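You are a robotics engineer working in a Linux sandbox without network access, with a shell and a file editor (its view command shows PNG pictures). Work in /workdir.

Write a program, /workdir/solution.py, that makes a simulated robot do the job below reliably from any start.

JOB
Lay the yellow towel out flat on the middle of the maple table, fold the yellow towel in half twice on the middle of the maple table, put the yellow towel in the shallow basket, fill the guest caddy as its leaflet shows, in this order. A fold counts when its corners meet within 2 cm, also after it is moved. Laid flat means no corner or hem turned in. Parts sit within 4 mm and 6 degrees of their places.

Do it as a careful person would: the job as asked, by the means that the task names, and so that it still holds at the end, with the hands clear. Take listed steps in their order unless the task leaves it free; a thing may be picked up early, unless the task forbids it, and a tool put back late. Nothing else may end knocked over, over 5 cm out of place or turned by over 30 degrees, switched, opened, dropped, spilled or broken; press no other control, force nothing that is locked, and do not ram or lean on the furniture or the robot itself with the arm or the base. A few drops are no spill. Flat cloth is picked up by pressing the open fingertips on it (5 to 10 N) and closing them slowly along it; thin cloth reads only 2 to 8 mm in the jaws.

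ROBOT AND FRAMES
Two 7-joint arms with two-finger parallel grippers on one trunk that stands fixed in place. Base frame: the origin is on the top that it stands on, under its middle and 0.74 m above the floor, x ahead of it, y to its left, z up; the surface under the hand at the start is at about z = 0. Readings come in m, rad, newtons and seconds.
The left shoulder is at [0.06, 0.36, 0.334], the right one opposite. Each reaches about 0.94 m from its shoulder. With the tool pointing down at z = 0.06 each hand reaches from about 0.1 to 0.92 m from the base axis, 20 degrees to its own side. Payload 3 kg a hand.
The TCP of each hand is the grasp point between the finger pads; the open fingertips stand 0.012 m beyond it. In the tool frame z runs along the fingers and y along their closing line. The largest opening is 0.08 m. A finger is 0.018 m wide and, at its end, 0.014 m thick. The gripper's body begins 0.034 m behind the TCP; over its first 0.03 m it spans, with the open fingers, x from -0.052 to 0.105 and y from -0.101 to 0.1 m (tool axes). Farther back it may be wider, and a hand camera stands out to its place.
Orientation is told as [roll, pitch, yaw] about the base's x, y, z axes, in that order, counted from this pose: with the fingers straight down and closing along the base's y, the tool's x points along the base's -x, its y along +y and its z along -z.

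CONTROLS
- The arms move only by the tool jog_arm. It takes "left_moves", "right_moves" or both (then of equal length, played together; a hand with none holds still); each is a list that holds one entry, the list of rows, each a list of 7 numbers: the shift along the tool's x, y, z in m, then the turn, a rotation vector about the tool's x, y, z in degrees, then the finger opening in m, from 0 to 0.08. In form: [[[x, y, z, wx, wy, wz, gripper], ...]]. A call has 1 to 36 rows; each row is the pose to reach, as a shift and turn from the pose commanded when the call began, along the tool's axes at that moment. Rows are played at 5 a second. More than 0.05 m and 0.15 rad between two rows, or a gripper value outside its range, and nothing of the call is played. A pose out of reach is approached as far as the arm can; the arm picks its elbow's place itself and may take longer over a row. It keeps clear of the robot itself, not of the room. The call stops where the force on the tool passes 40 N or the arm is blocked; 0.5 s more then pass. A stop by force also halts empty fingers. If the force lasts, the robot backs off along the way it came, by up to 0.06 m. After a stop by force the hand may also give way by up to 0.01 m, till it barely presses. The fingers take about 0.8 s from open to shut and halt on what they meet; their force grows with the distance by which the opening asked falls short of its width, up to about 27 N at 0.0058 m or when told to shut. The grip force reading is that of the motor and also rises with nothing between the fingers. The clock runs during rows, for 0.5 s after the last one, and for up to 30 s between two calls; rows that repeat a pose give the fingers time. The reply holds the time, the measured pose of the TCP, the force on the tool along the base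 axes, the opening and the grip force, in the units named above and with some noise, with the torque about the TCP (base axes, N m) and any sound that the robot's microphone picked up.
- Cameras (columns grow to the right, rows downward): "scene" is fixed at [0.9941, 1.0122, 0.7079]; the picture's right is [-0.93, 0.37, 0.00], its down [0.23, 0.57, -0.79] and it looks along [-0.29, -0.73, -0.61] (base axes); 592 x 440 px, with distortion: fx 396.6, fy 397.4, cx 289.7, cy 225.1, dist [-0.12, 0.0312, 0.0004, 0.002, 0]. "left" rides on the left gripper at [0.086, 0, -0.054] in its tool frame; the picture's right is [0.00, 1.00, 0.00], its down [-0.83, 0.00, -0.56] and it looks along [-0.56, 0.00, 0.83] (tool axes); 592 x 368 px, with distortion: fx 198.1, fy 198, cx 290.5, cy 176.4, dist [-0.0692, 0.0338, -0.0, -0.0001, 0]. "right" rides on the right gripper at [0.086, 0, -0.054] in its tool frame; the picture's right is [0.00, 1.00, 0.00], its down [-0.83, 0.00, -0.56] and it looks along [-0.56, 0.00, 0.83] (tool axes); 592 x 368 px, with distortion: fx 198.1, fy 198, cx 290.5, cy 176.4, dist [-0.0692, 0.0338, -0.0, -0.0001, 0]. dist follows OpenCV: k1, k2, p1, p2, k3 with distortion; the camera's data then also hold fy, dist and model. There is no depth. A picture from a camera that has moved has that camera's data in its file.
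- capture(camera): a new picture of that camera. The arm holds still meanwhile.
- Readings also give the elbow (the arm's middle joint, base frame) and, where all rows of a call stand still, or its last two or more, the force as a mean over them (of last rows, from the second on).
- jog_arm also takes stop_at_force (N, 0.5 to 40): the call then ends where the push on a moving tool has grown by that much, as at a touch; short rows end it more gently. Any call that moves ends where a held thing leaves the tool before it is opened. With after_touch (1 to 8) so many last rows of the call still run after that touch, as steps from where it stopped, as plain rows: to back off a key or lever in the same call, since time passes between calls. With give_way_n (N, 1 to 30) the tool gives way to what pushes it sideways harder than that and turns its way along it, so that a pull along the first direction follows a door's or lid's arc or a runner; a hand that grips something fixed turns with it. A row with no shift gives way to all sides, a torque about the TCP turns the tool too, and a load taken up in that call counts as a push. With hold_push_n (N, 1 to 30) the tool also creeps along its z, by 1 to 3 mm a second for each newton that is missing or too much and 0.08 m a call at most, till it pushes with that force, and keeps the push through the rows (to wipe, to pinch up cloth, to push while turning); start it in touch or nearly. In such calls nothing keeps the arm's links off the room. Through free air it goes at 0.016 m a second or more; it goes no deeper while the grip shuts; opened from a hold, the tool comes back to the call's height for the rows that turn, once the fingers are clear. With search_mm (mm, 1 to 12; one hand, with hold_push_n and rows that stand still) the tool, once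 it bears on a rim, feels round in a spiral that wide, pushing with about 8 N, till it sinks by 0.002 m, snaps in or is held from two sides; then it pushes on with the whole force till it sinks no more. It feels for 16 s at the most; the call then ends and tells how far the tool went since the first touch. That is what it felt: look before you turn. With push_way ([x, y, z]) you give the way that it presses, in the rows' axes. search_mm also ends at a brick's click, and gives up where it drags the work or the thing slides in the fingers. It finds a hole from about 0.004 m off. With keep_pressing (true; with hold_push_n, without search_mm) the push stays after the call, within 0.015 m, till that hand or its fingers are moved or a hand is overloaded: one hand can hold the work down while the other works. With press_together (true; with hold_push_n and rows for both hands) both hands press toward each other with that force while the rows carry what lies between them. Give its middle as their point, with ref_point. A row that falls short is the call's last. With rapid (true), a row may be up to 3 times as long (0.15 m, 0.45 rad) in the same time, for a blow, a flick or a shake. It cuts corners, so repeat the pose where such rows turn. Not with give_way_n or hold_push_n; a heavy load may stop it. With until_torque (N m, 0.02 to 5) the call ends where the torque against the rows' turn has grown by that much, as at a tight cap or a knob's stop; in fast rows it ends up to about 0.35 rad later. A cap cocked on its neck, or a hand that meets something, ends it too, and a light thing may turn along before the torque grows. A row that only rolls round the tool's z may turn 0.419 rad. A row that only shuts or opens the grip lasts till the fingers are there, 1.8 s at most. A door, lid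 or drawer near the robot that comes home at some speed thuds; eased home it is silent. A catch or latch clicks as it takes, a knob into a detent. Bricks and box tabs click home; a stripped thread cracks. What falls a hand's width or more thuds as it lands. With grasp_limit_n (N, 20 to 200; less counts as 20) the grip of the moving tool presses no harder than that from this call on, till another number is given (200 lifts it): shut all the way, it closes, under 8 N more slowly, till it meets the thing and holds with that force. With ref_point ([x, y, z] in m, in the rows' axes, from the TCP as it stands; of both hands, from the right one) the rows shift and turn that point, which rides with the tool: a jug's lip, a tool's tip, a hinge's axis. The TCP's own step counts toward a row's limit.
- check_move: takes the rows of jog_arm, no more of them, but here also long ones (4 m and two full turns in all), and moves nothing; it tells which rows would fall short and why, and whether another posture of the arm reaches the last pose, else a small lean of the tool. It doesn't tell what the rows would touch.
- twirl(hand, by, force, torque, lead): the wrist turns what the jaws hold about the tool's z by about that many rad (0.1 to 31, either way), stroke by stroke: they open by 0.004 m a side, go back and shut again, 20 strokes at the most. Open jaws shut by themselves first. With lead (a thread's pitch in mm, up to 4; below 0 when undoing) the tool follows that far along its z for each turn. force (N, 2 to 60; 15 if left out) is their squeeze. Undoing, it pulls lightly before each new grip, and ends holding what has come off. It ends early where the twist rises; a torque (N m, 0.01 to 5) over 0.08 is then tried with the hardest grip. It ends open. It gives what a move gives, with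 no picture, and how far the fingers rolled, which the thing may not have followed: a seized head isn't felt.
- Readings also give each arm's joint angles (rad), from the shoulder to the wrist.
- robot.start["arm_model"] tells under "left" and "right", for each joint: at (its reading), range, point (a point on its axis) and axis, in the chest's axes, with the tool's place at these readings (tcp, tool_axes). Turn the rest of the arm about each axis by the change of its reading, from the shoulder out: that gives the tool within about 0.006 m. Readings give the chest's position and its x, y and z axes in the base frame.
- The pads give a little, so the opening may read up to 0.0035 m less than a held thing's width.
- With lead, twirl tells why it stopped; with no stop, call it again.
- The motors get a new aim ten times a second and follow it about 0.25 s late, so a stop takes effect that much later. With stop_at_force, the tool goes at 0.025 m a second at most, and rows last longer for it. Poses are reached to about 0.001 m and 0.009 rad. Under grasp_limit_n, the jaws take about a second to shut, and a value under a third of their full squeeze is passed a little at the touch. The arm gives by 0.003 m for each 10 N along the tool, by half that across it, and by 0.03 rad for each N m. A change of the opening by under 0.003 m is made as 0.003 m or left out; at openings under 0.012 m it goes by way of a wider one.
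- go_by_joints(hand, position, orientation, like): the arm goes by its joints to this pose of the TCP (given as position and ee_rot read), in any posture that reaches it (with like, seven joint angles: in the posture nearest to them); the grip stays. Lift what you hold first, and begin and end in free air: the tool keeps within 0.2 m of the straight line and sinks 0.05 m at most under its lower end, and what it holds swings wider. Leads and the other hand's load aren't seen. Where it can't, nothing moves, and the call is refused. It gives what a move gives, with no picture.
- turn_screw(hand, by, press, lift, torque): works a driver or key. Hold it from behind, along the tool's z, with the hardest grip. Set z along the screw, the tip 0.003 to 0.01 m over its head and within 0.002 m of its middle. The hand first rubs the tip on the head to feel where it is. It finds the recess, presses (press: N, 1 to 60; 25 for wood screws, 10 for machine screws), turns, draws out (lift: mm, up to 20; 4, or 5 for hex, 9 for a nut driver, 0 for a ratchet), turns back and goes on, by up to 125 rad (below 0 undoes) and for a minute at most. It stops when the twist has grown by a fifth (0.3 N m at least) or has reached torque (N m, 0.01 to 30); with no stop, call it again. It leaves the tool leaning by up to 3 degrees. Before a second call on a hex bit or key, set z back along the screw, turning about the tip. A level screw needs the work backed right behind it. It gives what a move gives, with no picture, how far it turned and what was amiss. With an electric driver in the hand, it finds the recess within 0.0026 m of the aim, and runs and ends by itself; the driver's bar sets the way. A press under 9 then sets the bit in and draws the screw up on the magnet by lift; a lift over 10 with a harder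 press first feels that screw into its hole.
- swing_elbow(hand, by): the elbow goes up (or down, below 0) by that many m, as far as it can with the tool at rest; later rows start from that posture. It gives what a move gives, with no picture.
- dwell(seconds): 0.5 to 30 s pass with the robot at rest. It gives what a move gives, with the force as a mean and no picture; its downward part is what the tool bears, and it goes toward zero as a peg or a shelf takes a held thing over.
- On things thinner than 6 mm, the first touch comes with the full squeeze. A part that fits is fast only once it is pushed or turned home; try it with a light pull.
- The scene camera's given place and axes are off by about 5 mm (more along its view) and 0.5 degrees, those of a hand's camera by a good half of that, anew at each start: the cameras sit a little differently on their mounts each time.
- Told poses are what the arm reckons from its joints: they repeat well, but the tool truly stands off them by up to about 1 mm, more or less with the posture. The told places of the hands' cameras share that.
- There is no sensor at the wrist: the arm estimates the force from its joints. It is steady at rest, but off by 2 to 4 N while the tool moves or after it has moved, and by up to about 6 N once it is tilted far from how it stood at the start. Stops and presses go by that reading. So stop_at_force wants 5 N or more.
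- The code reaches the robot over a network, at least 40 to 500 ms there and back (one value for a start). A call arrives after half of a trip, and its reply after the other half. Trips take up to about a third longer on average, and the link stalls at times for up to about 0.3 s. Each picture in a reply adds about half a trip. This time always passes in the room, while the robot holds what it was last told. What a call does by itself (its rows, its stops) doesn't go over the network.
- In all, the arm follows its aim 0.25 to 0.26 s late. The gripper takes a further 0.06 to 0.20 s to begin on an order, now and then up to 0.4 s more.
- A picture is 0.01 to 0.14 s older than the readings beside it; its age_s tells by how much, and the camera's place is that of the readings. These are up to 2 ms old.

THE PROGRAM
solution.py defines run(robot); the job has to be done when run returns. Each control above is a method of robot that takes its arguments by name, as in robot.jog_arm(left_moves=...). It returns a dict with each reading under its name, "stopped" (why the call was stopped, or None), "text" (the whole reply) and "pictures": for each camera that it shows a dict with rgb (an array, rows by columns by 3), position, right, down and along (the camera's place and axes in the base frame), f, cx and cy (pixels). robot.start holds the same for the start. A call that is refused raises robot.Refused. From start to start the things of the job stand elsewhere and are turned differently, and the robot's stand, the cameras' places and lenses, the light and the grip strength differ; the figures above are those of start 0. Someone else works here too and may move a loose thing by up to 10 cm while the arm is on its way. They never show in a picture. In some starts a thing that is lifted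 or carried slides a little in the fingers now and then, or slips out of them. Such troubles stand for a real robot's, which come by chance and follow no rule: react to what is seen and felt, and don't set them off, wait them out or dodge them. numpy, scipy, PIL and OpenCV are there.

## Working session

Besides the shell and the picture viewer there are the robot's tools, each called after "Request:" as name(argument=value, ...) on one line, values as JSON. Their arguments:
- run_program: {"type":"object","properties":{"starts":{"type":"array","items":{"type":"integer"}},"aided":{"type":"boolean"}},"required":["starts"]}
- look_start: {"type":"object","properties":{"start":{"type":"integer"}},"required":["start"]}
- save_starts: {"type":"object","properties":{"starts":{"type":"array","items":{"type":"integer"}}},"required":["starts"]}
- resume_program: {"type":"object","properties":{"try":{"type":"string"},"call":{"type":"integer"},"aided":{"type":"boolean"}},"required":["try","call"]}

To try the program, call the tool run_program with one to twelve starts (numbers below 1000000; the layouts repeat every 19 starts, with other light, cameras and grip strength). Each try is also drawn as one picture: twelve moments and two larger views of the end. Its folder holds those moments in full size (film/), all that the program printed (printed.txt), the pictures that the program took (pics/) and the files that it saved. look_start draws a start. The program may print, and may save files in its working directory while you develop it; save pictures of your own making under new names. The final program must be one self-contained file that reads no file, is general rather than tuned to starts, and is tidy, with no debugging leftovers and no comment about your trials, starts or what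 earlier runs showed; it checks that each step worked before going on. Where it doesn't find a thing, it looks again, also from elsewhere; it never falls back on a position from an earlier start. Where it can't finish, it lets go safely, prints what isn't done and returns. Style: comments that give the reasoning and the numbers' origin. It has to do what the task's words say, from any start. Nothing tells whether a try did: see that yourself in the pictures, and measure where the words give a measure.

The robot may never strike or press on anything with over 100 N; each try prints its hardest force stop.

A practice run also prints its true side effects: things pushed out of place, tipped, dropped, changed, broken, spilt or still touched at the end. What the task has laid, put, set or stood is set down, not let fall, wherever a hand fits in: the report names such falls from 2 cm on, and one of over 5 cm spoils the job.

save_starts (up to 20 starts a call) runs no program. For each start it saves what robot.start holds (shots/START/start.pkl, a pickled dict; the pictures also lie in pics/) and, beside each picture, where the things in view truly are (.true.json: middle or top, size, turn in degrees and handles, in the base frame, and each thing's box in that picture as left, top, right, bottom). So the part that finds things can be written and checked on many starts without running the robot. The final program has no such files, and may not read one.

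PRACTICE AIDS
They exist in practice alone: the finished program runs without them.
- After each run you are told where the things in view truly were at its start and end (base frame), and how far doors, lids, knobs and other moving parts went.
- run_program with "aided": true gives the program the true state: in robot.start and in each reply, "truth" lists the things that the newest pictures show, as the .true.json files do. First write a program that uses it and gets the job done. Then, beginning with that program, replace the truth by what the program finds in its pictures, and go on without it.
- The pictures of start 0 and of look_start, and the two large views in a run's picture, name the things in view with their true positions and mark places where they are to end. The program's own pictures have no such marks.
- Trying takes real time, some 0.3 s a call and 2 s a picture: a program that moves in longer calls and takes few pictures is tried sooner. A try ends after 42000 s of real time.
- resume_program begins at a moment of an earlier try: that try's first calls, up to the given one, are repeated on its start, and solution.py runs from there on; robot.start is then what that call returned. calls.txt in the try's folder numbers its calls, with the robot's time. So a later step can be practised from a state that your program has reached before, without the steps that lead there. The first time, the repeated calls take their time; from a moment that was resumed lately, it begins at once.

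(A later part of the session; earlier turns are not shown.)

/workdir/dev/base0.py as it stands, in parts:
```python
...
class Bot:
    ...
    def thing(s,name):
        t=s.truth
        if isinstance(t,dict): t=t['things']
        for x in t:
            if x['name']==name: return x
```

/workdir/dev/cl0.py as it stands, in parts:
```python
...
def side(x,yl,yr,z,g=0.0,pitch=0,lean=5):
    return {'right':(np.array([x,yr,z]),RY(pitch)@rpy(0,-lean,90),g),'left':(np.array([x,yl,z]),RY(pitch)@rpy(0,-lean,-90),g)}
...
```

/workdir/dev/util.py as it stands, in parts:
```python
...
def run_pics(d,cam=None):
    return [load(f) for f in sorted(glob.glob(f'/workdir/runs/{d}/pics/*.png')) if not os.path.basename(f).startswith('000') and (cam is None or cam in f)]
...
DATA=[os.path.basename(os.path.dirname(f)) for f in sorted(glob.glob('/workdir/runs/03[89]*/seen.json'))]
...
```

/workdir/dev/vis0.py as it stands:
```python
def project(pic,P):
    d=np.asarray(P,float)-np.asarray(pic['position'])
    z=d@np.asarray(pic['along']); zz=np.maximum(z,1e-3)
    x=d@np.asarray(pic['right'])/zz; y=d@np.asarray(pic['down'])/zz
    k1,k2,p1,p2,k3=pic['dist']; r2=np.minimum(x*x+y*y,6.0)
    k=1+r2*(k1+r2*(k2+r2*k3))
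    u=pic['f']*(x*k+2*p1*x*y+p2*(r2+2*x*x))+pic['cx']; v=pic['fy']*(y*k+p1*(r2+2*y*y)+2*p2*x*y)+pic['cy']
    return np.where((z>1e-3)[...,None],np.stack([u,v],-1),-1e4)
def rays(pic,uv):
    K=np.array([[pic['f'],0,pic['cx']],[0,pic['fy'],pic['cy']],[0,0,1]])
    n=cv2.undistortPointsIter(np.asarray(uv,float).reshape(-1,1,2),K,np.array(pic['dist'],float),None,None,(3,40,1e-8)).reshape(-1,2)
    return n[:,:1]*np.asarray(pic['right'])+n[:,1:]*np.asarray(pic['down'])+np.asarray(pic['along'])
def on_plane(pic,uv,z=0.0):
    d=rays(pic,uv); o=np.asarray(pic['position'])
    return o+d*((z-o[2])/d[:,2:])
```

```bash
mkdir -p /workdir/src; cd /workdir/src; cat > 1_core.py <<'E'
"""Lay the towel flat, fold it twice, put it in the basket, fill the guest caddy.

Lengths are in m and angles in degrees, in the base frame: x points to the table's front
edge, y to the robot's left.  Sizes of things are known; every place comes from pictures.
"""
from collections import namedtuple
from itertools import combinations, product

import cv2
import numpy as np
from scipy import ndimage, optimize
from scipy.spatial.transform import Rotation

HANDS = LEFT, RIGHT = "left", "right"
UP = np.array([0.0, 0.0, 1.0])
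TOOL_DOWN = np.diag([-1.0, 1.0, -1.0])  # the tool's axes at roll = pitch = yaw = 0
LENS = np.array([0.086, 0.0, -0.054])  # the hand camera in the tool frame
WIDE = 0.08  # the largest opening


class Trouble(Exception):
    """A step did not work; the caller looks again and retries."""


# ------------------------------------------------------------------------------ geometry

def unit(v):
    return np.asarray(v, float) / max(np.linalg.norm(v), 1e-9)


def way(angle):
    """The level unit vector with this bearing."""
    return np.array([np.cos(np.radians(angle)), np.sin(np.radians(angle))])


def bearing(v):
    return np.degrees(np.arctan2(v[1], v[0]))


def nearest(angle, to, period=360):
    """The equivalent of an angle that lies closest to another."""
    return (angle - to + period / 2) % period - period / 2 + to


def spin(angle):
    """Rotation in the plane; points given as rows go into a thing's frame by p @ spin."""
    return np.column_stack([way(angle), way(angle + 90)])


def about(axis, angle):
    return Rotation.from_euler(axis, angle, degrees=True).as_matrix()


def pointing(yaw, tilt=0.0, roll=0.0):
    """Tool axes: fingers down, swung by tilt towards the camera's side and by roll along
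    the closing line, then turned about the vertical.  At yaw 0 the camera is on the
    robot's side."""
    return about("z", yaw) @ about("x", roll) @ about("y", tilt) @ TOOL_DOWN


def at(xy, z):
    """Points of the plane, raised to a height."""
    xy = np.asarray(xy, float)[..., :2]
    return np.concatenate([xy, np.full(xy.shape[:-1] + (1,), float(z))], axis=-1)


def circle(count):
    return way(np.arange(count) * 360 / count).T


def beyond_box(points, half):
    """Signed distance of points from a box of these half sizes round the origin."""
    over = np.abs(points) - half
    return np.linalg.norm(np.maximum(over, 0), axis=-1) + np.minimum(over.max(axis=-1), 0)


class Box(namedtuple("Box", "middle angle half")):
    """A rectangle on the table; angle is the bearing of its first axis."""

    def place(self, local):
        return self.middle + np.asarray(local) @ spin(self.angle).T

    def corners(self):
        return self.place(np.array([[1, 1], [-1, 1], [-1, -1], [1, -1]]) * self.half)

    def gap(self, points):
        return beyond_box((points - self.middle) @ spin(self.angle), self.half)


# ------------------------------------------------------------------------------ the robot

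Pose = namedtuple("Pose", "point axes grip", defaults=(None, None))  # None keeps the last


class Arm:
    """One arm's kinematics, from the model that the robot tells."""

    def __init__(self, model, chest):
        self.rest = np.array(model["at"])
        self.low, self.high = np.array(model["range"]).T
        self.points = np.array(model["point"]) + chest
        self.axes = np.array([unit(a) for a in model["axis"]])
        self.tcp = np.array(model["tcp"]) + chest
        self.tool = np.array(model["tool_axes"]).T
        self.shoulder = self.points[0]

    def forward(self, joints):
        turn, shift, points, axes = np.eye(3), np.zeros(3), [], []
        steps = Rotation.from_rotvec(self.axes * (joints - self.rest)[:, None]).as_matrix()
        for step, point, axis in zip(steps, self.points, self.axes):
            points.append(turn @ point + shift)
            axes.append(turn @ axis)
            shift = shift + turn @ (point - step @ point)
            turn = turn @ step
        return turn @ self.tcp + shift, turn @ self.tool, np.array(points), np.array(axes)

    def posture(self, point, axes):
        """Joints for a pose with the elbow on top (third joint at 0), or None."""
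        aim = bearing(point - self.shoulder)
        twist = (bearing(axes[:, 1]) - 90 - aim) * np.sign(self.axes[6, 2])
        twist = np.radians(nearest(twist, np.degrees(self.low[6] + self.high[6]) / 2))
        joints = np.array([np.radians(aim) * np.sign(self.axes[0, 2]), 0.3, 0, 1.9, 0, 1, twist])
        free = [0, 1, 3, 4, 5, 6]
        for _ in range(40):
            joints = np.clip(joints, self.low + 0.05, self.high - 0.05)
            tcp, tool, points, spindles = self.forward(joints)
            miss = np.r_[point - tcp, 0.3 * Rotation.from_matrix(axes @ tool.T).as_rotvec()]
            if np.linalg.norm(miss) < 5e-4:
                return joints
            rates = np.r_[np.cross(spindles, tcp - points).T, 0.3 * spindles.T][:, free]
            step = np.linalg.solve(rates.T @ rates + 1e-4 * np.eye(6), rates.T @ miss)
            joints[free] += np.clip(step, -0.4, 0.4)
        return None

    def stretch(self, point, axes):
        """Distance from shoulder to wrist; the straight arm has 0.719.  The wrist lies
        0.207 behind the TCP and 0.088 off the tool's axis."""
        back = point - 0.207 * axes[:, 2] - self.shoulder
        along = back @ axes[:, 2]
        return np.hypot(along, np.linalg.norm(back - along * axes[:, 2]) - 0.088)

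    def leaned(self, point, axes):
        """The axes, with the fingers swung away from the shoulder if the reach needs it."""
        hinge = unit(np.cross(point - self.shoulder, UP))
        for angle in np.radians(np.arange(0, 46, 2)):
            swung = Rotation.from_rotvec(hinge * angle).as_matrix() @ axes
            if self.stretch(point, swung) < 0.69:
                break
        return swung


class Robot:
    """The controls, spoken to in poses of the base frame."""

    def __init__(self, link):
        self.link, self.now = link, link.start
        chest = np.array(self.now["chest position"])
        self.arm = {h: Arm(self.now["arm_model"][h], chest) for h in HANDS}
        self.grip = {h: self.width(h) if self.width(h) > 0.015 else 0.0 for h in HANDS}
        self.mount = {h: np.zeros(6) for h in HANDS}  # each camera's error on its mount

    def point(self, hand):
        return np.array(self.now[hand + "_position"])

    def axes(self, hand):
        return Rotation.from_euler("xyz", self.now[hand + "_ee_rot"]).as_matrix() @ TOOL_DOWN

    def width(self, hand):
        return self.now[hand + "_grip_width"]

    def force(self, hand):
        return np.array(self.now[hand + "_contact_force"])

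    def reach(self, hand, point, yaw, grip=None):
        """A pose that points down as steeply as the reach allows."""
        point = np.array(point, float)
        return Pose(point, self.arm[hand].leaned(point, pointing(yaw)), grip)

    def look(self, hand):
        reply = self.link.capture(camera=hand)
        return Picture(reply["pictures"][hand], self.mount[hand])

    def call(self, control, **arguments):
        try:
            self.now = getattr(self.link, control)(**arguments)
        except self.link.Refused as refusal:
            raise Trouble(f"{control} was refused: {refusal}") from None
        return self.now["stopped"]

    def play(self, paths, **options):
        """Plays poses row by row and returns why the call stopped, if it did.  A call
        without options is meant to arrive, so there a stop is trouble."""
        for first in range(0, len(next(iter(paths.values()))), 36):
            part = {h: path[first:first + 36] for h, path in paths.items()}
            rows = {}
            for hand, poses in part.items():
                origin, back = self.point(hand), self.axes(hand).T
                rows[hand + "_moves"] = [[np.r_[
                    back @ (p.point - origin),
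                    Rotation.from_matrix(back @ p.axes).as_rotvec(degrees=True),
                    np.clip(p.grip, 0, WIDE)].tolist() for p in poses]]
                self.grip[hand] = poses[-1].grip
            stopped = self.call("jog_arm", **rows, **options)
            short = max(np.linalg.norm(self.point(h) - p[-1].point) for h, p in part.items())
            if not options and (stopped or short > 0.015):
                raise Trouble(stopped or f"a hand fell {short * 1000:.0f} mm short")
            if stopped:
                return stopped
        return None

    def move(self, ways, step=0.045, rest=0, **options):
        """Takes the hands through their waypoints together, by at most step and 0.14 rad
        a row (0.4 rad when only rolling), and then stands still for rest rows."""
        paths = {h: [Pose(self.point(h), self.axes(h), self.grip[h])] for h in ways}
        for goals in zip(*ways.values()):
            legs, count = {}, 1
            for hand, goal in zip(ways, goals):
                old = paths[hand][-1]
                new = Pose(*(o if g is None else np.asarray(g, float) for o, g in zip(old, goal)))
                turn = Rotation.from_matrix(old.axes.T @ new.axes).as_rotvec()
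                shift = np.linalg.norm(new.point - old.point)
                rolls = shift < 1e-6 and np.linalg.norm(turn[:2]) < 1e-6
                count = max(count, shift / step, np.linalg.norm(turn) / (0.4 if rolls else 0.14))
                legs[hand] = old, new, turn
            for t in np.linspace(0, 1, int(np.ceil(count)) + 1)[1:]:
                for hand, (old, new, turn) in legs.items():
                    paths[hand].append(Pose(old.point + t * (new.point - old.point),
                                            old.axes @ Rotation.from_rotvec(t * turn).as_matrix(),
                                            old.grip + t * (new.grip - old.grip)))
        return self.play({h: p[1:] + p[-1:] * rest for h, p in paths.items()}, **options)

    def go(self, hand, *poses, **options):
        return self.move({hand: poses}, **options)

    def travel(self, goals):
        """A move through free air.  Rows turn the short way round and let the elbow wander,
        so where the wrist must go the long way or the elbow has sunk, go by the joints."""
        rows = {}
        for hand, goal in goals.items():
            joints = np.array(self.now[hand + "_joint angles"])
            posture = self.arm[hand].posture(goal.point, goal.axes)
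            if posture is None:
                raise Trouble(f"the {hand} hand cannot reach {np.round(goal.point, 2)}")
            turn = Rotation.from_matrix(self.axes(hand).T @ goal.axes).magnitude()
            if abs(joints[2]) > 0.7 or abs(joints[6] - posture[6]) > 3.0 or turn > 2.9:
                angles = Rotation.from_matrix(goal.axes @ TOOL_DOWN).as_euler("xyz")
                stopped = self.call("go_by_joints", hand=hand, position=goal.point.tolist(),
                                    orientation=angles.tolist(), like=posture.tolist())
                if stopped:
                    raise Trouble(stopped)
                if goal.grip is None or goal.grip == self.grip[hand]:
                    continue
            rows[hand] = [goal]
        if rows:
            self.move(rows)

    def yaw_near(self, hand, xy, yaw, wish, period=180):
        """The equivalent of yaw closest to wish that the wrist can take at this place.
        Its range is 328 degrees, centred 45 inwards of the arm's bearing."""
        centre = bearing(xy[:2] - self.arm[hand].shoulder[:2]) + (45 if hand == RIGHT else -45)
        options = [nearest(yaw + k, centre) for k in range(0, 360, period)]
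        return min(options, key=lambda y: (abs(y - centre) > 150, abs(y - wish)))


def overhead(xy, height, yaw=0.0, tilt=15.0, grip=WIDE):
    """The pose that puts a hand's camera at this place."""
    axes = pointing(yaw, tilt)
    return Pose(at(xy, height) - axes @ LENS, axes, grip)

E
cat > 2_vision.py <<'E'

# ------------------------------------------------------------------------------ pictures

CLEAR_ROWS = 226  # below this row a hand's camera sees its own fingers


class Picture:
    """A hand camera's picture, with its pose corrected by the measured mounting error."""

    def __init__(self, data, mount):
        self.data, self.rgb = data, data["rgb"]
        told = np.column_stack([data["right"], data["down"], data["along"]])
        self.eye = np.array(data["position"]) + told @ mount[:3]
        self.axes = told @ Rotation.from_rotvec(mount[3:]).as_matrix()
        self.matrix = np.array([[data["f"], 0, data["cx"]], [0, data["fy"], data["cy"]], [0, 0, 1]])
        self.smooth = self.tint = None

    def project(self, points):
        local = (points - self.eye) @ self.axes
        x, y = (local[..., i] / np.maximum(local[..., 2], 1e-3) for i in (0, 1))
        k1, k2, p1, p2, k3 = self.data["dist"]
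        r2 = np.minimum(x * x + y * y, 6.0)
        k = 1 + r2 * (k1 + r2 * (k2 + r2 * k3))
        bent = np.stack([x * k + 2 * p1 * x * y + p2 * (r2 + 2 * x * x),
                         y * k + 2 * p2 * x * y + p1 * (r2 + 2 * y * y)], axis=-1)
        return bent * self.matrix.diagonal()[:2] + self.matrix[:2, 2]

    def rays(self, pixels):
        flat = cv2.undistortPointsIter(np.reshape(pixels, (-1, 1, 2)).astype(float), self.matrix,
                                       np.array(self.data["dist"], float), None, None, (3, 30, 1e-6))
        return at(flat[:, 0], 1) @ self.axes.T

    def on_plane(self, pixels, z):
        rays = self.rays(pixels)
        return self.eye[:2] + rays[:, :2] * (z - self.eye[2]) / np.minimum(rays[:, 2:], -0.1)

    def clear(self, pixels):
        return ((pixels > 2) & (pixels < [self.rgb.shape[1] - 3, CLEAR_ROWS])).all(axis=-1)

    def read(self, image, points):
        """The image's values at a 2D array of points, and which of them are in view."""
        pixels = self.project(points).astype(np.float32)
        values = cv2.remap(image, pixels[..., 0], pixels[..., 1], cv2.INTER_LINEAR,
                           borderMode=cv2.BORDER_REPLICATE)
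        return values, self.clear(pixels)

    def colours(self):
        if self.smooth is None:
            self.smooth = cv2.GaussianBlur(self.rgb.astype(np.float32), (0, 0), 0.7)
        return self.smooth

    def tints(self):
        """log(R/G), log(B/G) and log G, less those of the maple table.  This takes out
        the exposure and the colour cast, and most of the shadows."""
        if self.tint is None:
            red, green, blue = cv2.split(np.log(self.colours() + 8))
            tint = cv2.merge([red - green, blue - green, green])
            some = tint[:CLEAR_ROWS:3, ::3].reshape(-1, 3)
            wood = some[(np.abs(some[:, :2] - [0.37, -0.42]) < 0.22).all(axis=1)]
            self.tint = tint - np.float32(np.median(wood, 0) if len(wood) > 200 else [0.33, -0.41, 4.5])
        return self.tint


# Colours as ranges of the first two tints.
HUES = {"green": ((-3.0, -0.5), (-1.5, 0.15)), "orange": ((0.22, 0.9), (-1.5, -0.05)),
        "pink": ((0.05, 0.5), (0.28, 0.65)), "purple": ((-0.1, 0.6), (0.7, 3.0)),
        "blue": ((-3.0, -0.48), (0.38, 3.0)), "white": ((-0.42, -0.13), (0.1, 0.5))}


def hue(picture, name):
    (a0, a1), (b0, b1) = HUES[name]
    return np.float32(cv2.inRange(picture.tints(), (a0, b0, -9), (a1, b1, 9)) > 0)


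class Sheet:
    """A map of the table round a point; rows run along x and columns along y."""

    def __init__(self, middle, half, cell):
        self.cell = cell
        self.xy = middle[:2] + self.offsets(*half)

    def offsets(self, half_x, half_y):
        x, y = (np.arange(-round(h / self.cell), round(h / self.cell) + 1) for h in (half_x, half_y))
        return np.stack(np.meshgrid(x, y, indexing="ij"), axis=-1) * self.cell

    def draw(self, picture, image, z):
        values, seen = picture.read(image, at(self.xy, z))
        return values * seen.reshape(seen.shape + (1,) * (values.ndim - 2))

    def peak(self, scores):
        cell = np.unravel_index(np.argmax(scores), scores.shape)
        return float(scores[cell]), self.xy[cell]

    def find_box(self, half, angles, score):
        """The best pose of a rectangular thing.  score gets the map's offsets in the
        thing's frame, to build its stencils from, and returns a map of merits."""
        offsets = self.offsets(*[np.hypot(*half) + 0.025] * 2)

        def best(trials):
            return max(((*self.peak(score(offsets @ spin(a))), a) for a in trials), key=lambda t: t[0])
        merit, middle, angle = best(best(angles)[2] + np.arange(-4, 5))
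        return merit, Box(middle, float(angle), np.array(half))


def mean_under(values, stencil):
    """For every cell, the mean of a map under a stencil that is centred there."""
    weights = np.float32(stencil) / max(np.count_nonzero(stencil), 1)
    return cv2.filter2D(np.float32(values), -1, weights, borderType=cv2.BORDER_CONSTANT)


def band(distance, low, high):
    return (distance > low) & (distance <= high)


def find_front_edge(picture):
    """x of the table's front edge: the line along y across which the brightness jumps at
    most places."""
    sheet = Sheet(np.array([0.75, picture.eye[1]]), (0.15, 0.35), 0.002)
    light, seen = picture.read(picture.tints(), at(sheet.xy, 0))
    jump = np.abs(ndimage.gaussian_filter1d(light, 1.2, axis=0, order=1)).sum(axis=-1) * seen
    return float(sheet.xy[np.argmax(np.percentile(jump, 35, axis=1)), 0, 0])


BASKET_HALF, BASKET_RIM = (0.153, 0.118), 0.046


def find_basket(picture):
    """Wicker is the only thing here with a strong fine pattern in the colours of wood."""
    tints = picture.tints()
    light = np.ascontiguousarray(tints[..., 2])
    rough = np.abs(light - cv2.medianBlur(light, 5))
    wicker = (np.minimum(rough, 0.06) / 0.06 + np.clip(-light, 0, 0.5)) * (tints[..., 1] < 0.15)
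    sheet = Sheet(picture.eye + [0.05, 0, 0], (0.3, 0.35), 0.003)
    wicker = sheet.draw(picture, np.float32(wicker), BASKET_RIM - 0.006)

    def score(local):
        gap = beyond_box(local, BASKET_HALF)
        return mean_under(wicker, band(gap, -0.018, 0)) - mean_under(wicker, band(gap, 0, 0.018))
    merit, basket = sheet.find_box(BASKET_HALF, range(-45, 135, 6), score)
    print('basket merit %.2f' % merit)  #DBG
    return basket if merit > 0.25 else None


def find_tray(picture):
    """The grey tray with what stands on it: a rectangle that is not the colour of wood."""
    tints, half = picture.tints(), (0.11, 0.075)
    sheet = Sheet(picture.eye, (0.25, 0.35), 0.004)
    grey = sheet.draw(picture, np.float32((tints[..., 1] > 0.15) & (tints[..., 2] < 0.1)), 0.012)
    grey -= sheet.draw(picture, np.float32(tints[..., 1] > 0.8), 0.012)

    def score(local):
        gap = beyond_box(local, half)
        return mean_under(grey, gap < 0) - mean_under(np.abs(grey), band(gap, 0.004, 0.024))
    merit, tray = sheet.find_box(half, range(0, 180, 6), score)
    print('tray merit %.2f' % merit)  #DBG
    return tray if merit > 0.25 else None


def find_tub(picture):
    """Points of the blue tub that stands beyond the basket."""
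    sheet = Sheet(picture.eye + [0, 0.25, 0], (0.4, 0.3), 0.008)
    blue = ndimage.binary_opening(sheet.draw(picture, hue(picture, "blue"), 0.03) > 0.5, iterations=2)
    return sheet.xy[blue & ~ndimage.binary_erosion(blue)]


# ------------------------------------------------------------------------------ round things

# A sharp circle on a thing: its radius, its height over the thing's foot, and whether it is
# brighter outside (+1), brighter inside (-1) or only of another colour (0).
Rim = namedtuple("Rim", "radius height sign")
Part = namedtuple("Part", "name hue radius height rim seat seat_radius")
CAP = Rim(0.0100, 0.0780, -1)
# In the order of the leaflet, with the seat that it shows, in the caddy's frame.  The
# recesses are 0.8 mm wider in radius than their parts; the soap's seat is the dish.
PARTS = SHAMPOO, BODY_WASH, LOTION, CANDLE, DISH, SOAP, CUP = (
    Part("shampoo", "green", 0.015, 0.078, CAP, (-0.076, 0.033), 0.0158),
    Part("body wash", "orange", 0.015, 0.078, CAP, (-0.030, 0.033), 0.0158),
    Part("lotion", "pink", 0.015, 0.078, CAP, (0.016, 0.033), 0.0158),
    Part("candle", "purple", 0.021, 0.043, Rim(0.0184, 0.0428, -1), (0.069, 0.032), 0.0218),
    Part("dish", "blue", 0.028, 0.022, Rim(0.0276, 0.0220, 0), (-0.048, -0.026), 0.0288),
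    Part("soap", "white", 0.0205, 0.022, Rim(0.0201, 0.0205, -1), (-0.048, -0.026), None),
    Part("cup", "white", 0.025, 0.070, Rim(0.0218, 0.0707, 1), (0.036, -0.028), 0.0258))
RECESSED = tuple(part for part in PARTS if part is not SOAP)
CADDY_HALF, CADDY_TOP, TRAY_FLOOR = (0.1, 0.062), 0.015, 0.004
SPOKES = 48


def rim_pixels(picture, middle, radius, sign, reach):
    """Where a level circle's edge crosses each of its spokes, searched within reach."""
    steps = np.arange(-reach, reach, 0.0001)
    points = at(middle[:2] + circle(SPOKES)[:, None] * (radius + steps)[:, None], middle[2])
    colours, seen = picture.read(picture.colours(), points)
    slope = ndimage.gaussian_filter1d(colours, 4, axis=1, order=1)
    slope = sign * slope.mean(axis=-1) if sign else np.linalg.norm(slope, axis=-1) / np.sqrt(3)
    crests = (slope == ndimage.maximum_filter1d(slope, 7, axis=1)) & seen
    crests[:, :2] = crests[:, -2:] = False
    merit = slope * crests * (1 - 0.5 * (steps / reach) ** 2)
    good = merit.max(axis=1) > 0.12  # grey levels in 0.1 mm; grain stays below this
    return picture.project(points[np.arange(SPOKES), merit.argmax(axis=1)][good])


def robust_fit(misses, start, scale):
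    return optimize.least_squares(misses, start, loss="cauchy", f_scale=scale, x_scale=0.001).x


def fit_circle(pictures, middle, radius, sign, reach=0.005):
    """A level circle's middle and the share of its spokes that agree with it.  From one
    picture the height stays as given, from several it is measured."""
    middle, free = np.array(middle, float), 3 if len(pictures) > 1 else 2
    for reach in (reach, 0.003, 0.0015):
        edges = [(p, rim_pixels(p, middle, radius, sign, reach)) for p in pictures]
        edges = [(p, pixels) for p, pixels in edges if len(pixels) > 8]
        if len(edges) < free - 1:
            return middle, 0.0

        def misses(guess):
            x, y, z = *guess, *middle[free:]
            return np.concatenate([np.linalg.norm(p.on_plane(pixels, z) - [x, y], axis=1) - radius
                                   for p, pixels in edges])
        middle[:free] = robust_fit(misses, middle[:free], reach / 5)
    return middle, np.count_nonzero(np.abs(misses(middle[:free])) < 0.0006) / SPOKES / len(pictures)


def fit_caddy(pictures, caddy, parts, mount=None):
    """The caddy's pose from the rims of these parts' recesses, the share of spokes that
    agree, and the camera's mounting error, which is solved for if a start for it is given."""
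    state = np.r_[caddy.middle, np.radians(caddy.angle), () if mount is None else mount]

    def unpack(state):
        views = pictures if mount is None else [Picture(p.data, state[3:]) for p in pictures]
        return Box(state[:2], np.degrees(state[2]), caddy.half), views
    for reach in (0.008, 0.004, 0.002):
        box, views = unpack(state)
        found = [np.vstack([np.column_stack([pixels, np.tile([*part.seat, part.seat_radius], (len(pixels), 1))])
                            for part in parts for pixels in
                            [rim_pixels(view, at(box.place(part.seat), CADDY_TOP), part.seat_radius, 1, reach)]])
                 for view in views]
        if min(map(len, found)) < 12:
            return caddy, 0.0, mount

        def misses(state):
            box, views = unpack(state)
            return np.concatenate([
                np.linalg.norm(v.on_plane(f[:, :2], CADDY_TOP) - box.place(f[:, 2:4]), axis=1) - f[:, 4]
                for v, f in zip(views, found)] + [0.05 * state[3:]])
        state = robust_fit(misses, state, reach / 6)
    share = np.count_nonzero(np.abs(misses(state)) < 0.0007) / SPOKES / len(parts) / len(pictures)
    return unpack(state)[0], share, state[3:]


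def find_caddy(picture, empty, angles=range(-180, 180, 6)):
    """The caddy by its bamboo, which is lighter and yellower than the table, and by the dark
    rims and coloured floors of the recesses that are still empty."""
    sheet = Sheet(picture.eye + [0.1, 0, 0], (0.22, 0.3), 0.003)
    tints = sheet.draw(picture, picture.tints(), CADDY_TOP)
    bamboo = np.clip(-tints[..., 1] * 5, -1, 1) * (np.abs(tints[..., 1]) < 0.4)
    light = np.clip(tints[..., 2] - cv2.GaussianBlur(tints[..., 2], (0, 0), 4), -0.2, 0.2) / 0.2
    floors = {part: sheet.draw(picture, hue(picture, part.hue), 0.009) for part in empty if part.rim is CAP}

    def score(local):
        gap = beyond_box(local, CADDY_HALF)
        rims = {p: np.linalg.norm(local - p.seat, axis=-1) - p.seat_radius for p in RECESSED}
        merit = (mean_under(bamboo, (gap < 0) & (np.min(list(rims.values()), axis=0) > 0))
                 - mean_under(bamboo, band(gap, 0, 0.02))) / 2
        if empty:
            rim = np.min([rims[p] for p in empty], axis=0)
            merit += mean_under(light, band(rim, 0, 0.005)) - mean_under(light, band(rim, -0.005, 0))
        return merit + sum(mean_under(floor, rims[p] < -0.003) for p, floor in floors.items()) / 3
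    merit, caddy = sheet.find_box(CADDY_HALF, angles, score)
    print('caddy merit %.2f' % merit)  #DBG
    return caddy if merit > 0.3 else None


def find_part(pictures, part, around, span, foot=TRAY_FLOOR):
    """The middle of a part's rim, or None.  All pictures must show a circle of its size at
    its height, and its colour on the body below."""
    sheet, rim = Sheet(around, (span, span), 0.002), part.rim
    offsets = sheet.offsets(0.044, 0.044)
    radii = np.linalg.norm(offsets, axis=-1)
    rounds, tinted = [], []
    for picture in pictures:
        colours = sheet.draw(picture, np.log(picture.colours() + 30), foot + rim.height)
        slopes = [ndimage.gaussian_filter1d(colours, 0.8, axis=axis, order=1) for axis in (0, 1)]
        slopes = [s.mean(axis=-1) if rim.sign else s[..., 0] - s[..., 2] for s in slopes]
        strength = np.hypot(*slopes) + 0.03
        ring = (np.abs(radii - rim.radius) < 0.0015)[..., None] * offsets / rim.radius
        rounds.append((rim.sign or 1) * sum(mean_under(slopes[i] / strength, ring[..., i]) for i in (0, 1)))
        body = sheet.draw(picture, hue(picture, part.hue), foot + 0.68 * part.height)
        tinted.append(mean_under(body, radii < part.radius + 0.002))
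    enough = 0.08 if part is CANDLE else 0.25  # from above, a candle shows little of its glass
    merits = (np.mean(rounds, 0) + np.min(rounds, 0)) / 2 * np.minimum(np.mean(tinted, 0) / enough, 1)
    merit, xy = sheet.peak(merits)
    middle, share = fit_circle(pictures, at(xy, foot + rim.height), rim.radius, rim.sign)
    print(part.name, 'merit %.2f share %.2f foot %.4f' % (merit, share, middle[2] - rim.height))  #DBG
    return middle if merit > 0.25 and share > 0.45 else None

E
cd ../dev; cat > t1.py <<'E'
import sys,time,io,contextlib
from util import *
exec(open('../src/1_core.py').read()+open('../src/2_vision.py').read())
np.set_printoptions(precision=1, suppress=True, linewidth=170)
for d in DATA:
    S=seen(d); L=[Picture(p,np.zeros(6)) for p in run_pics(d,'left')]; R=[Picture(p,np.zeros(6)) for p in run_pics(d,'right')]
    buf=io.StringIO(); out=[]; T=[]
    def err(b,t,off,per): return None if b is None else np.r_[(b.middle-t['centre'][:2])*1000,nearest(b.angle-t['yaw']-off,0,per)]
    with contextlib.redirect_stdout(buf):
        for f in(lambda:(round(find_front_edge(L[0]),3),round(find_front_edge(R[0]),3)),lambda:err(find_basket(L[0]),S['shallow basket'],90,180),lambda:err(find_basket(L[1]),S['shallow basket'],90,180),lambda:err(find_tray(R[0]),S['gray toiletry tray'],0,180),lambda:err(find_caddy(R[0],RECESSED),S['bamboo guest caddy'],0,360),lambda:err(find_caddy(R[0],()),S['bamboo guest caddy'],0,180)):
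            t=time.process_time(); out.append(f()); T.append(time.process_time()-t)
    print(d[9:],*out,' '.join(l.split()[-1] for l in buf.getvalue().splitlines()))
print(np.array(T)*1000)
E
python3 t1.py
```

```text
190 (0.732, 0.738) [-5.  10.3 -1. ] [ 6.9 -0.6 -3. ] [-0.7  0.6  0. ] [ 0.3 -2.4  1. ] [-5.7 -2.4  0. ] 0.38 0.38 0.79 2.09 0.32
191 (0.734, 0.732) [-6.5 -3.1 -1. ] [4.9 2.7 1. ] [-1.3  2.8  1. ] [-2.3 -1.2  0. ] [-8.3 -4.2  0. ] 0.46 0.45 0.74 2.46 0.32
192 (0.738, 0.738) [ 12.1 -14.6  -3. ] [ 8.1 -2.5 -1. ] [-0.3  0.3 -1. ] [ 1.7 -3.7 -1. ] [-4.3 -3.7  0. ] 0.41 0.43 0.76 2.35 0.35
193 (0.73, 0.736) [-13.3  -3.    2. ] [1.9 6.  0. ] [ 2.3  2.1 -1. ] [-0.7  2.1 -1. ] [-3.7 -3.9  0. ] 0.45 0.43 0.78 2.13 0.34
194 (0.73, 0.738) [-10.5  -6.6   0. ] [-0.7 -3.4  1. ] [2.3 2.1 0. ] [ 1.3 -1.9  0. ] [-4.7 -4.9  0. ] 0.48 0.50 0.77 2.39 0.36
196 (0.732, 0.742) [-4.9  9.8  0. ] [ 2.2  0.5 -1. ] [-0.9  2.8 -1. ] [3.1 1.8 0. ] [-2.9  1.8  0. ] 0.41 0.43 0.77 2.45 0.34
197 (0.73, 0.736) [-9.1 -6.6 -4. ] [-0.8 -0.2  0. ] [ 1.6 -2.4 -1. ] [-0.4 -2.4  1. ] None 0.51 0.47 0.75 2.16 0.29
198 (0.736, 0.738) [ 1.  -9.6 -2. ] [-15.5 -41.4 -90. ] [ 0.7 -2.6  0. ] [ 2.7 -1.6  0. ] [-6.3 -1.6 -1. ] 0.44 0.40 0.78 2.15 0.32
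199 (0.736, 0.734) [-7.8 -7.3  3. ] [-0.9  0.6 -1. ] [-0.3  1.5 -1. ] [-3.3  1.5  0. ] [-6.3 -4.5 -1. ] 0.48 0.50 0.74 2.21 0.32
203 (0.74, 0.738) [ -1.2 -13.7   0. ] [-20.3  48.  -89. ] [ 2.3  1.7 -1. ] [ 2.3 -2.3  0. ] [-3.7 -5.3  0. ] 0.40 0.49 0.76 2.40 0.33
205 (0.736, 0.736) [-10.2  -6.7   7. ] [-4.2  3.9  5. ] [-0.5  0.3 -1. ] [-1.5 -0.7  0. ] [-7.5 -3.7  0. ] 0.41 0.40 0.78 2.23 0.32
206 (0.738, 0.736) [-7.1  1.2  0. ] [-1.6 -0.2 -3. ] [-1.9  1.   0. ] [-0.9 -3.   0. ] [-9.9 -0.  -1. ] 0.54 0.50 0.78 2.26 0.41
207 (0.732, 0.742) [-17.4  -6.6  -1. ] [6.3 6.3 1. ] [2.3 2.5 0. ] [2.3 1.5 0. ] [-3.7 -1.5  0. ] 0.42 0.37 0.76 2.26 0.32
214 (0.74, 0.734) [  0.9 -14.9   0. ] [ 4.7 -2.6  0. ] [-5.1  0.6  0. ] [-4.1  0.6  0. ] [-10.1  -2.4   0. ] 0.53 0.47 0.77 1.99 0.30
[  27.9  336.7  343.4  153.4 1236.2  445.4]
```

```bash
cd /workdir; ls; ls src dev; wc -l src/*; cat src/1_core.py
```

```text
dev
pics
runs
shots
solution.py
src
start0
v
dev:
E.pkl
base0.py
cl0.py
col.py
d1.py
e1.py
e10.py
e11.py
e12.py
e13.py
e14.py
e15.py
e16.py
e17.py
e18.py
e19.py
e2.py
e20.py
e21.py
e22.py
e23.py
e24.py
e25.py
e26.py
e27.py
e3.py
e4.py
e5.py
e6.py
e7.py
e8.py
e9.py
fit0.py
fit1.py
kin0.py
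layouts.py
mont.py
ortho.py
ortho2.py
t1.py
util.py
vis0.py

src:
1_core.py
2_vision.py
  269 src/1_core.py
  296 src/2_vision.py
  565 total
"""Lay the towel flat, fold it twice, put it in the basket, fill the guest caddy.

Lengths are in m and angles in degrees, in the base frame: x points to the table's front
edge, y to the robot's left.  Sizes of things are known; every place comes from pictures.
"""
from collections import namedtuple
from itertools import combinations, product

import cv2
import numpy as np
from scipy import ndimage, optimize
from scipy.spatial.transform import Rotation

HANDS = LEFT, RIGHT = "left", "right"
UP = np.array([0.0, 0.0, 1.0])
TOOL_DOWN = np.diag([-1.0, 1.0, -1.0])  # the tool's axes at roll = pitch = yaw = 0
LENS = np.array([0.086, 0.0, -0.054])  # the hand camera in the tool frame
WIDE = 0.08  # the largest opening


class Trouble(Exception):
    """A step did not work; the caller looks again and retries."""


# ------------------------------------------------------------------------------ geometry

def unit(v):
    return np.asarray(v, float) / max(np.linalg.norm(v), 1e-9)


def way(angle):
    """The level unit vector with this bearing."""
    return np.array([np.cos(np.radians(angle)), np.sin(np.radians(angle))])


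def bearing(v):
    return np.degrees(np.arctan2(v[1], v[0]))


def nearest(angle, to, period=360):
    """The equivalent of an angle that lies closest to another."""
    return (angle - to + period / 2) % period - period / 2 + to


def spin(angle):
    """Rotation in the plane; points given as rows go into a thing's frame by p @ spin."""
    return np.column_stack([way(angle), way(angle + 90)])


def about(axis, angle):
    return Rotation.from_euler(axis, angle, degrees=True).as_matrix()


def pointing(yaw, tilt=0.0, roll=0.0):
    """Tool axes: fingers down, swung by tilt towards the camera's side and by roll along
    the closing line, then turned about the vertical.  At yaw 0 the camera is on the
    robot's side."""
    return about("z", yaw) @ about("x", roll) @ about("y", tilt) @ TOOL_DOWN


def at(xy, z):
    """Points of the plane, raised to a height."""
    xy = np.asarray(xy, float)[..., :2]
    return np.concatenate([xy, np.full(xy.shape[:-1] + (1,), float(z))], axis=-1)


def circle(count):
    return way(np.arange(count) * 360 / count).T


def beyond_box(points, half):
    """Signed distance of points from a box of these half sizes round the origin."""
    over = np.abs(points) - half
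    return np.linalg.norm(np.maximum(over, 0), axis=-1) + np.minimum(over.max(axis=-1), 0)


class Box(namedtuple("Box", "middle angle half")):
    """A rectangle on the table; angle is the bearing of its first axis."""

    def place(self, local):
        return self.middle + np.asarray(local) @ spin(self.angle).T

    def corners(self):
        return self.place(np.array([[1, 1], [-1, 1], [-1, -1], [1, -1]]) * self.half)

    def gap(self, points):
        return beyond_box((points - self.middle) @ spin(self.angle), self.half)


# ------------------------------------------------------------------------------ the robot

Pose = namedtuple("Pose", "point axes grip", defaults=(None, None))  # None keeps the last


class Arm:
    """One arm's kinematics, from the model that the robot tells."""

    def __init__(self, model, chest):
        self.rest = np.array(model["at"])
        self.low, self.high = np.array(model["range"]).T
        self.points = np.array(model["point"]) + chest
        self.axes = np.array([unit(a) for a in model["axis"]])
        self.tcp = np.array(model["tcp"]) + chest
        self.tool = np.array(model["tool_axes"]).T
        self.shoulder = self.points[0]

    def forward(self, joints):
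        turn, shift, points, axes = np.eye(3), np.zeros(3), [], []
        steps = Rotation.from_rotvec(self.axes * (joints - self.rest)[:, None]).as_matrix()
        for step, point, axis in zip(steps, self.points, self.axes):
            points.append(turn @ point + shift)
            axes.append(turn @ axis)
            shift = shift + turn @ (point - step @ point)
            turn = turn @ step
        return turn @ self.tcp + shift, turn @ self.tool, np.array(points), np.array(axes)

    def posture(self, point, axes):
        """Joints for a pose with the elbow on top (third joint at 0), or None."""
        aim = bearing(point - self.shoulder)
        twist = (bearing(axes[:, 1]) - 90 - aim) * np.sign(self.axes[6, 2])
        twist = np.radians(nearest(twist, np.degrees(self.low[6] + self.high[6]) / 2))
        joints = np.array([np.radians(aim) * np.sign(self.axes[0, 2]), 0.3, 0, 1.9, 0, 1, twist])
        free = [0, 1, 3, 4, 5, 6]
        for _ in range(40):
            joints = np.clip(joints, self.low + 0.05, self.high - 0.05)
            tcp, tool, points, spindles = self.forward(joints)
            miss = np.r_[point - tcp, 0.3 * Rotation.from_matrix(axes @ tool.T).as_rotvec()]
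            if np.linalg.norm(miss) < 5e-4:
                return joints
            rates = np.r_[np.cross(spindles, tcp - points).T, 0.3 * spindles.T][:, free]
            step = np.linalg.solve(rates.T @ rates + 1e-4 * np.eye(6), rates.T @ miss)
            joints[free] += np.clip(step, -0.4, 0.4)
        return None

    def stretch(self, point, axes):
        """Distance from shoulder to wrist; the straight arm has 0.719.  The wrist lies
        0.207 behind the TCP and 0.088 off the tool's axis."""
        back = point - 0.207 * axes[:, 2] - self.shoulder
        along = back @ axes[:, 2]
        return np.hypot(along, np.linalg.norm(back - along * axes[:, 2]) - 0.088)

    def leaned(self, point, axes):
        """The axes, with the fingers swung away from the shoulder if the reach needs it."""
        hinge = unit(np.cross(point - self.shoulder, UP))
        for angle in np.radians(np.arange(0, 46, 2)):
            swung = Rotation.from_rotvec(hinge * angle).as_matrix() @ axes
            if self.stretch(point, swung) < 0.69:
                break
        return swung


class Robot:
    """The controls, spoken to in poses of the base frame."""

    def __init__(self, link):
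        self.link, self.now = link, link.start
        chest = np.array(self.now["chest position"])
        self.arm = {h: Arm(self.now["arm_model"][h], chest) for h in HANDS}
        self.grip = {h: self.width(h) if self.width(h) > 0.015 else 0.0 for h in HANDS}
        self.mount = {h: np.zeros(6) for h in HANDS}  # each camera's error on its mount

    def point(self, hand):
        return np.array(self.now[hand + "_position"])

    def axes(self, hand):
        return Rotation.from_euler("xyz", self.now[hand + "_ee_rot"]).as_matrix() @ TOOL_DOWN

    def width(self, hand):
        return self.now[hand + "_grip_width"]

    def force(self, hand):
        return np.array(self.now[hand + "_contact_force"])

    def reach(self, hand, point, yaw, grip=None):
        """A pose that points down as steeply as the reach allows."""
        point = np.array(point, float)
        return Pose(point, self.arm[hand].leaned(point, pointing(yaw)), grip)

    def look(self, hand):
        reply = self.link.capture(camera=hand)
        return Picture(reply["pictures"][hand], self.mount[hand])

    def call(self, control, **arguments):
        try:
            self.now = getattr(self.link, control)(**arguments)
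        except self.link.Refused as refusal:
            raise Trouble(f"{control} was refused: {refusal}") from None
        return self.now["stopped"]

    def play(self, paths, **options):
        """Plays poses row by row and returns why the call stopped, if it did.  A call
        without options is meant to arrive, so there a stop is trouble."""
        for first in range(0, len(next(iter(paths.values()))), 36):
            part = {h: path[first:first + 36] for h, path in paths.items()}
            rows = {}
            for hand, poses in part.items():
                origin, back = self.point(hand), self.axes(hand).T
                rows[hand + "_moves"] = [[np.r_[
                    back @ (p.point - origin),
                    Rotation.from_matrix(back @ p.axes).as_rotvec(degrees=True),
                    np.clip(p.grip, 0, WIDE)].tolist() for p in poses]]
                self.grip[hand] = poses[-1].grip
            stopped = self.call("jog_arm", **rows, **options)
            short = max(np.linalg.norm(self.point(h) - p[-1].point) for h, p in part.items())
            if not options and (stopped or short > 0.015):
                raise Trouble(stopped or f"a hand fell {short * 1000:.0f} mm short")
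            if stopped:
                return stopped
        return None

    def move(self, ways, step=0.045, rest=0, **options):
        """Takes the hands through their waypoints together, by at most step and 0.14 rad
        a row (0.4 rad when only rolling), and then stands still for rest rows."""
        paths = {h: [Pose(self.point(h), self.axes(h), self.grip[h])] for h in ways}
        for goals in zip(*ways.values()):
            legs, count = {}, 1
            for hand, goal in zip(ways, goals):
                old = paths[hand][-1]
                new = Pose(*(o if g is None else np.asarray(g, float) for o, g in zip(old, goal)))
                turn = Rotation.from_matrix(old.axes.T @ new.axes).as_rotvec()
                shift = np.linalg.norm(new.point - old.point)
                rolls = shift < 1e-6 and np.linalg.norm(turn[:2]) < 1e-6
                count = max(count, shift / step, np.linalg.norm(turn) / (0.4 if rolls else 0.14))
                legs[hand] = old, new, turn
            for t in np.linspace(0, 1, int(np.ceil(count)) + 1)[1:]:
                for hand, (old, new, turn) in legs.items():
                    paths[hand].append(Pose(old.point + t * (new.point - old.point),
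                                            old.axes @ Rotation.from_rotvec(t * turn).as_matrix(),
                                            old.grip + t * (new.grip - old.grip)))
        return self.play({h: p[1:] + p[-1:] * rest for h, p in paths.items()}, **options)

    def go(self, hand, *poses, **options):
        return self.move({hand: poses}, **options)

    def travel(self, goals):
        """A move through free air.  Rows turn the short way round and let the elbow wander,
        so where the wrist must go the long way or the elbow has sunk, go by the joints."""
        rows = {}
        for hand, goal in goals.items():
            joints = np.array(self.now[hand + "_joint angles"])
            posture = self.arm[hand].posture(goal.point, goal.axes)
            if posture is None:
                raise Trouble(f"the {hand} hand cannot reach {np.round(goal.point, 2)}")
            turn = Rotation.from_matrix(self.axes(hand).T @ goal.axes).magnitude()
            if abs(joints[2]) > 0.7 or abs(joints[6] - posture[6]) > 3.0 or turn > 2.9:
                angles = Rotation.from_matrix(goal.axes @ TOOL_DOWN).as_euler("xyz")
                stopped = self.call("go_by_joints", hand=hand, position=goal.point.tolist(),
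                                    orientation=angles.tolist(), like=posture.tolist())
                if stopped:
                    raise Trouble(stopped)
                if goal.grip is None or goal.grip == self.grip[hand]:
                    continue
            rows[hand] = [goal]
        if rows:
            self.move(rows)

    def yaw_near(self, hand, xy, yaw, wish, period=180):
        """The equivalent of yaw closest to wish that the wrist can take at this place.
        Its range is 328 degrees, centred 45 inwards of the arm's bearing."""
        centre = bearing(xy[:2] - self.arm[hand].shoulder[:2]) + (45 if hand == RIGHT else -45)
        options = [nearest(yaw + k, centre) for k in range(0, 360, period)]
        return min(options, key=lambda y: (abs(y - centre) > 150, abs(y - wish)))


def overhead(xy, height, yaw=0.0, tilt=15.0, grip=WIDE):
    """The pose that puts a hand's camera at this place."""
    axes = pointing(yaw, tilt)
    return Pose(at(xy, height) - axes @ LENS, axes, grip)
```

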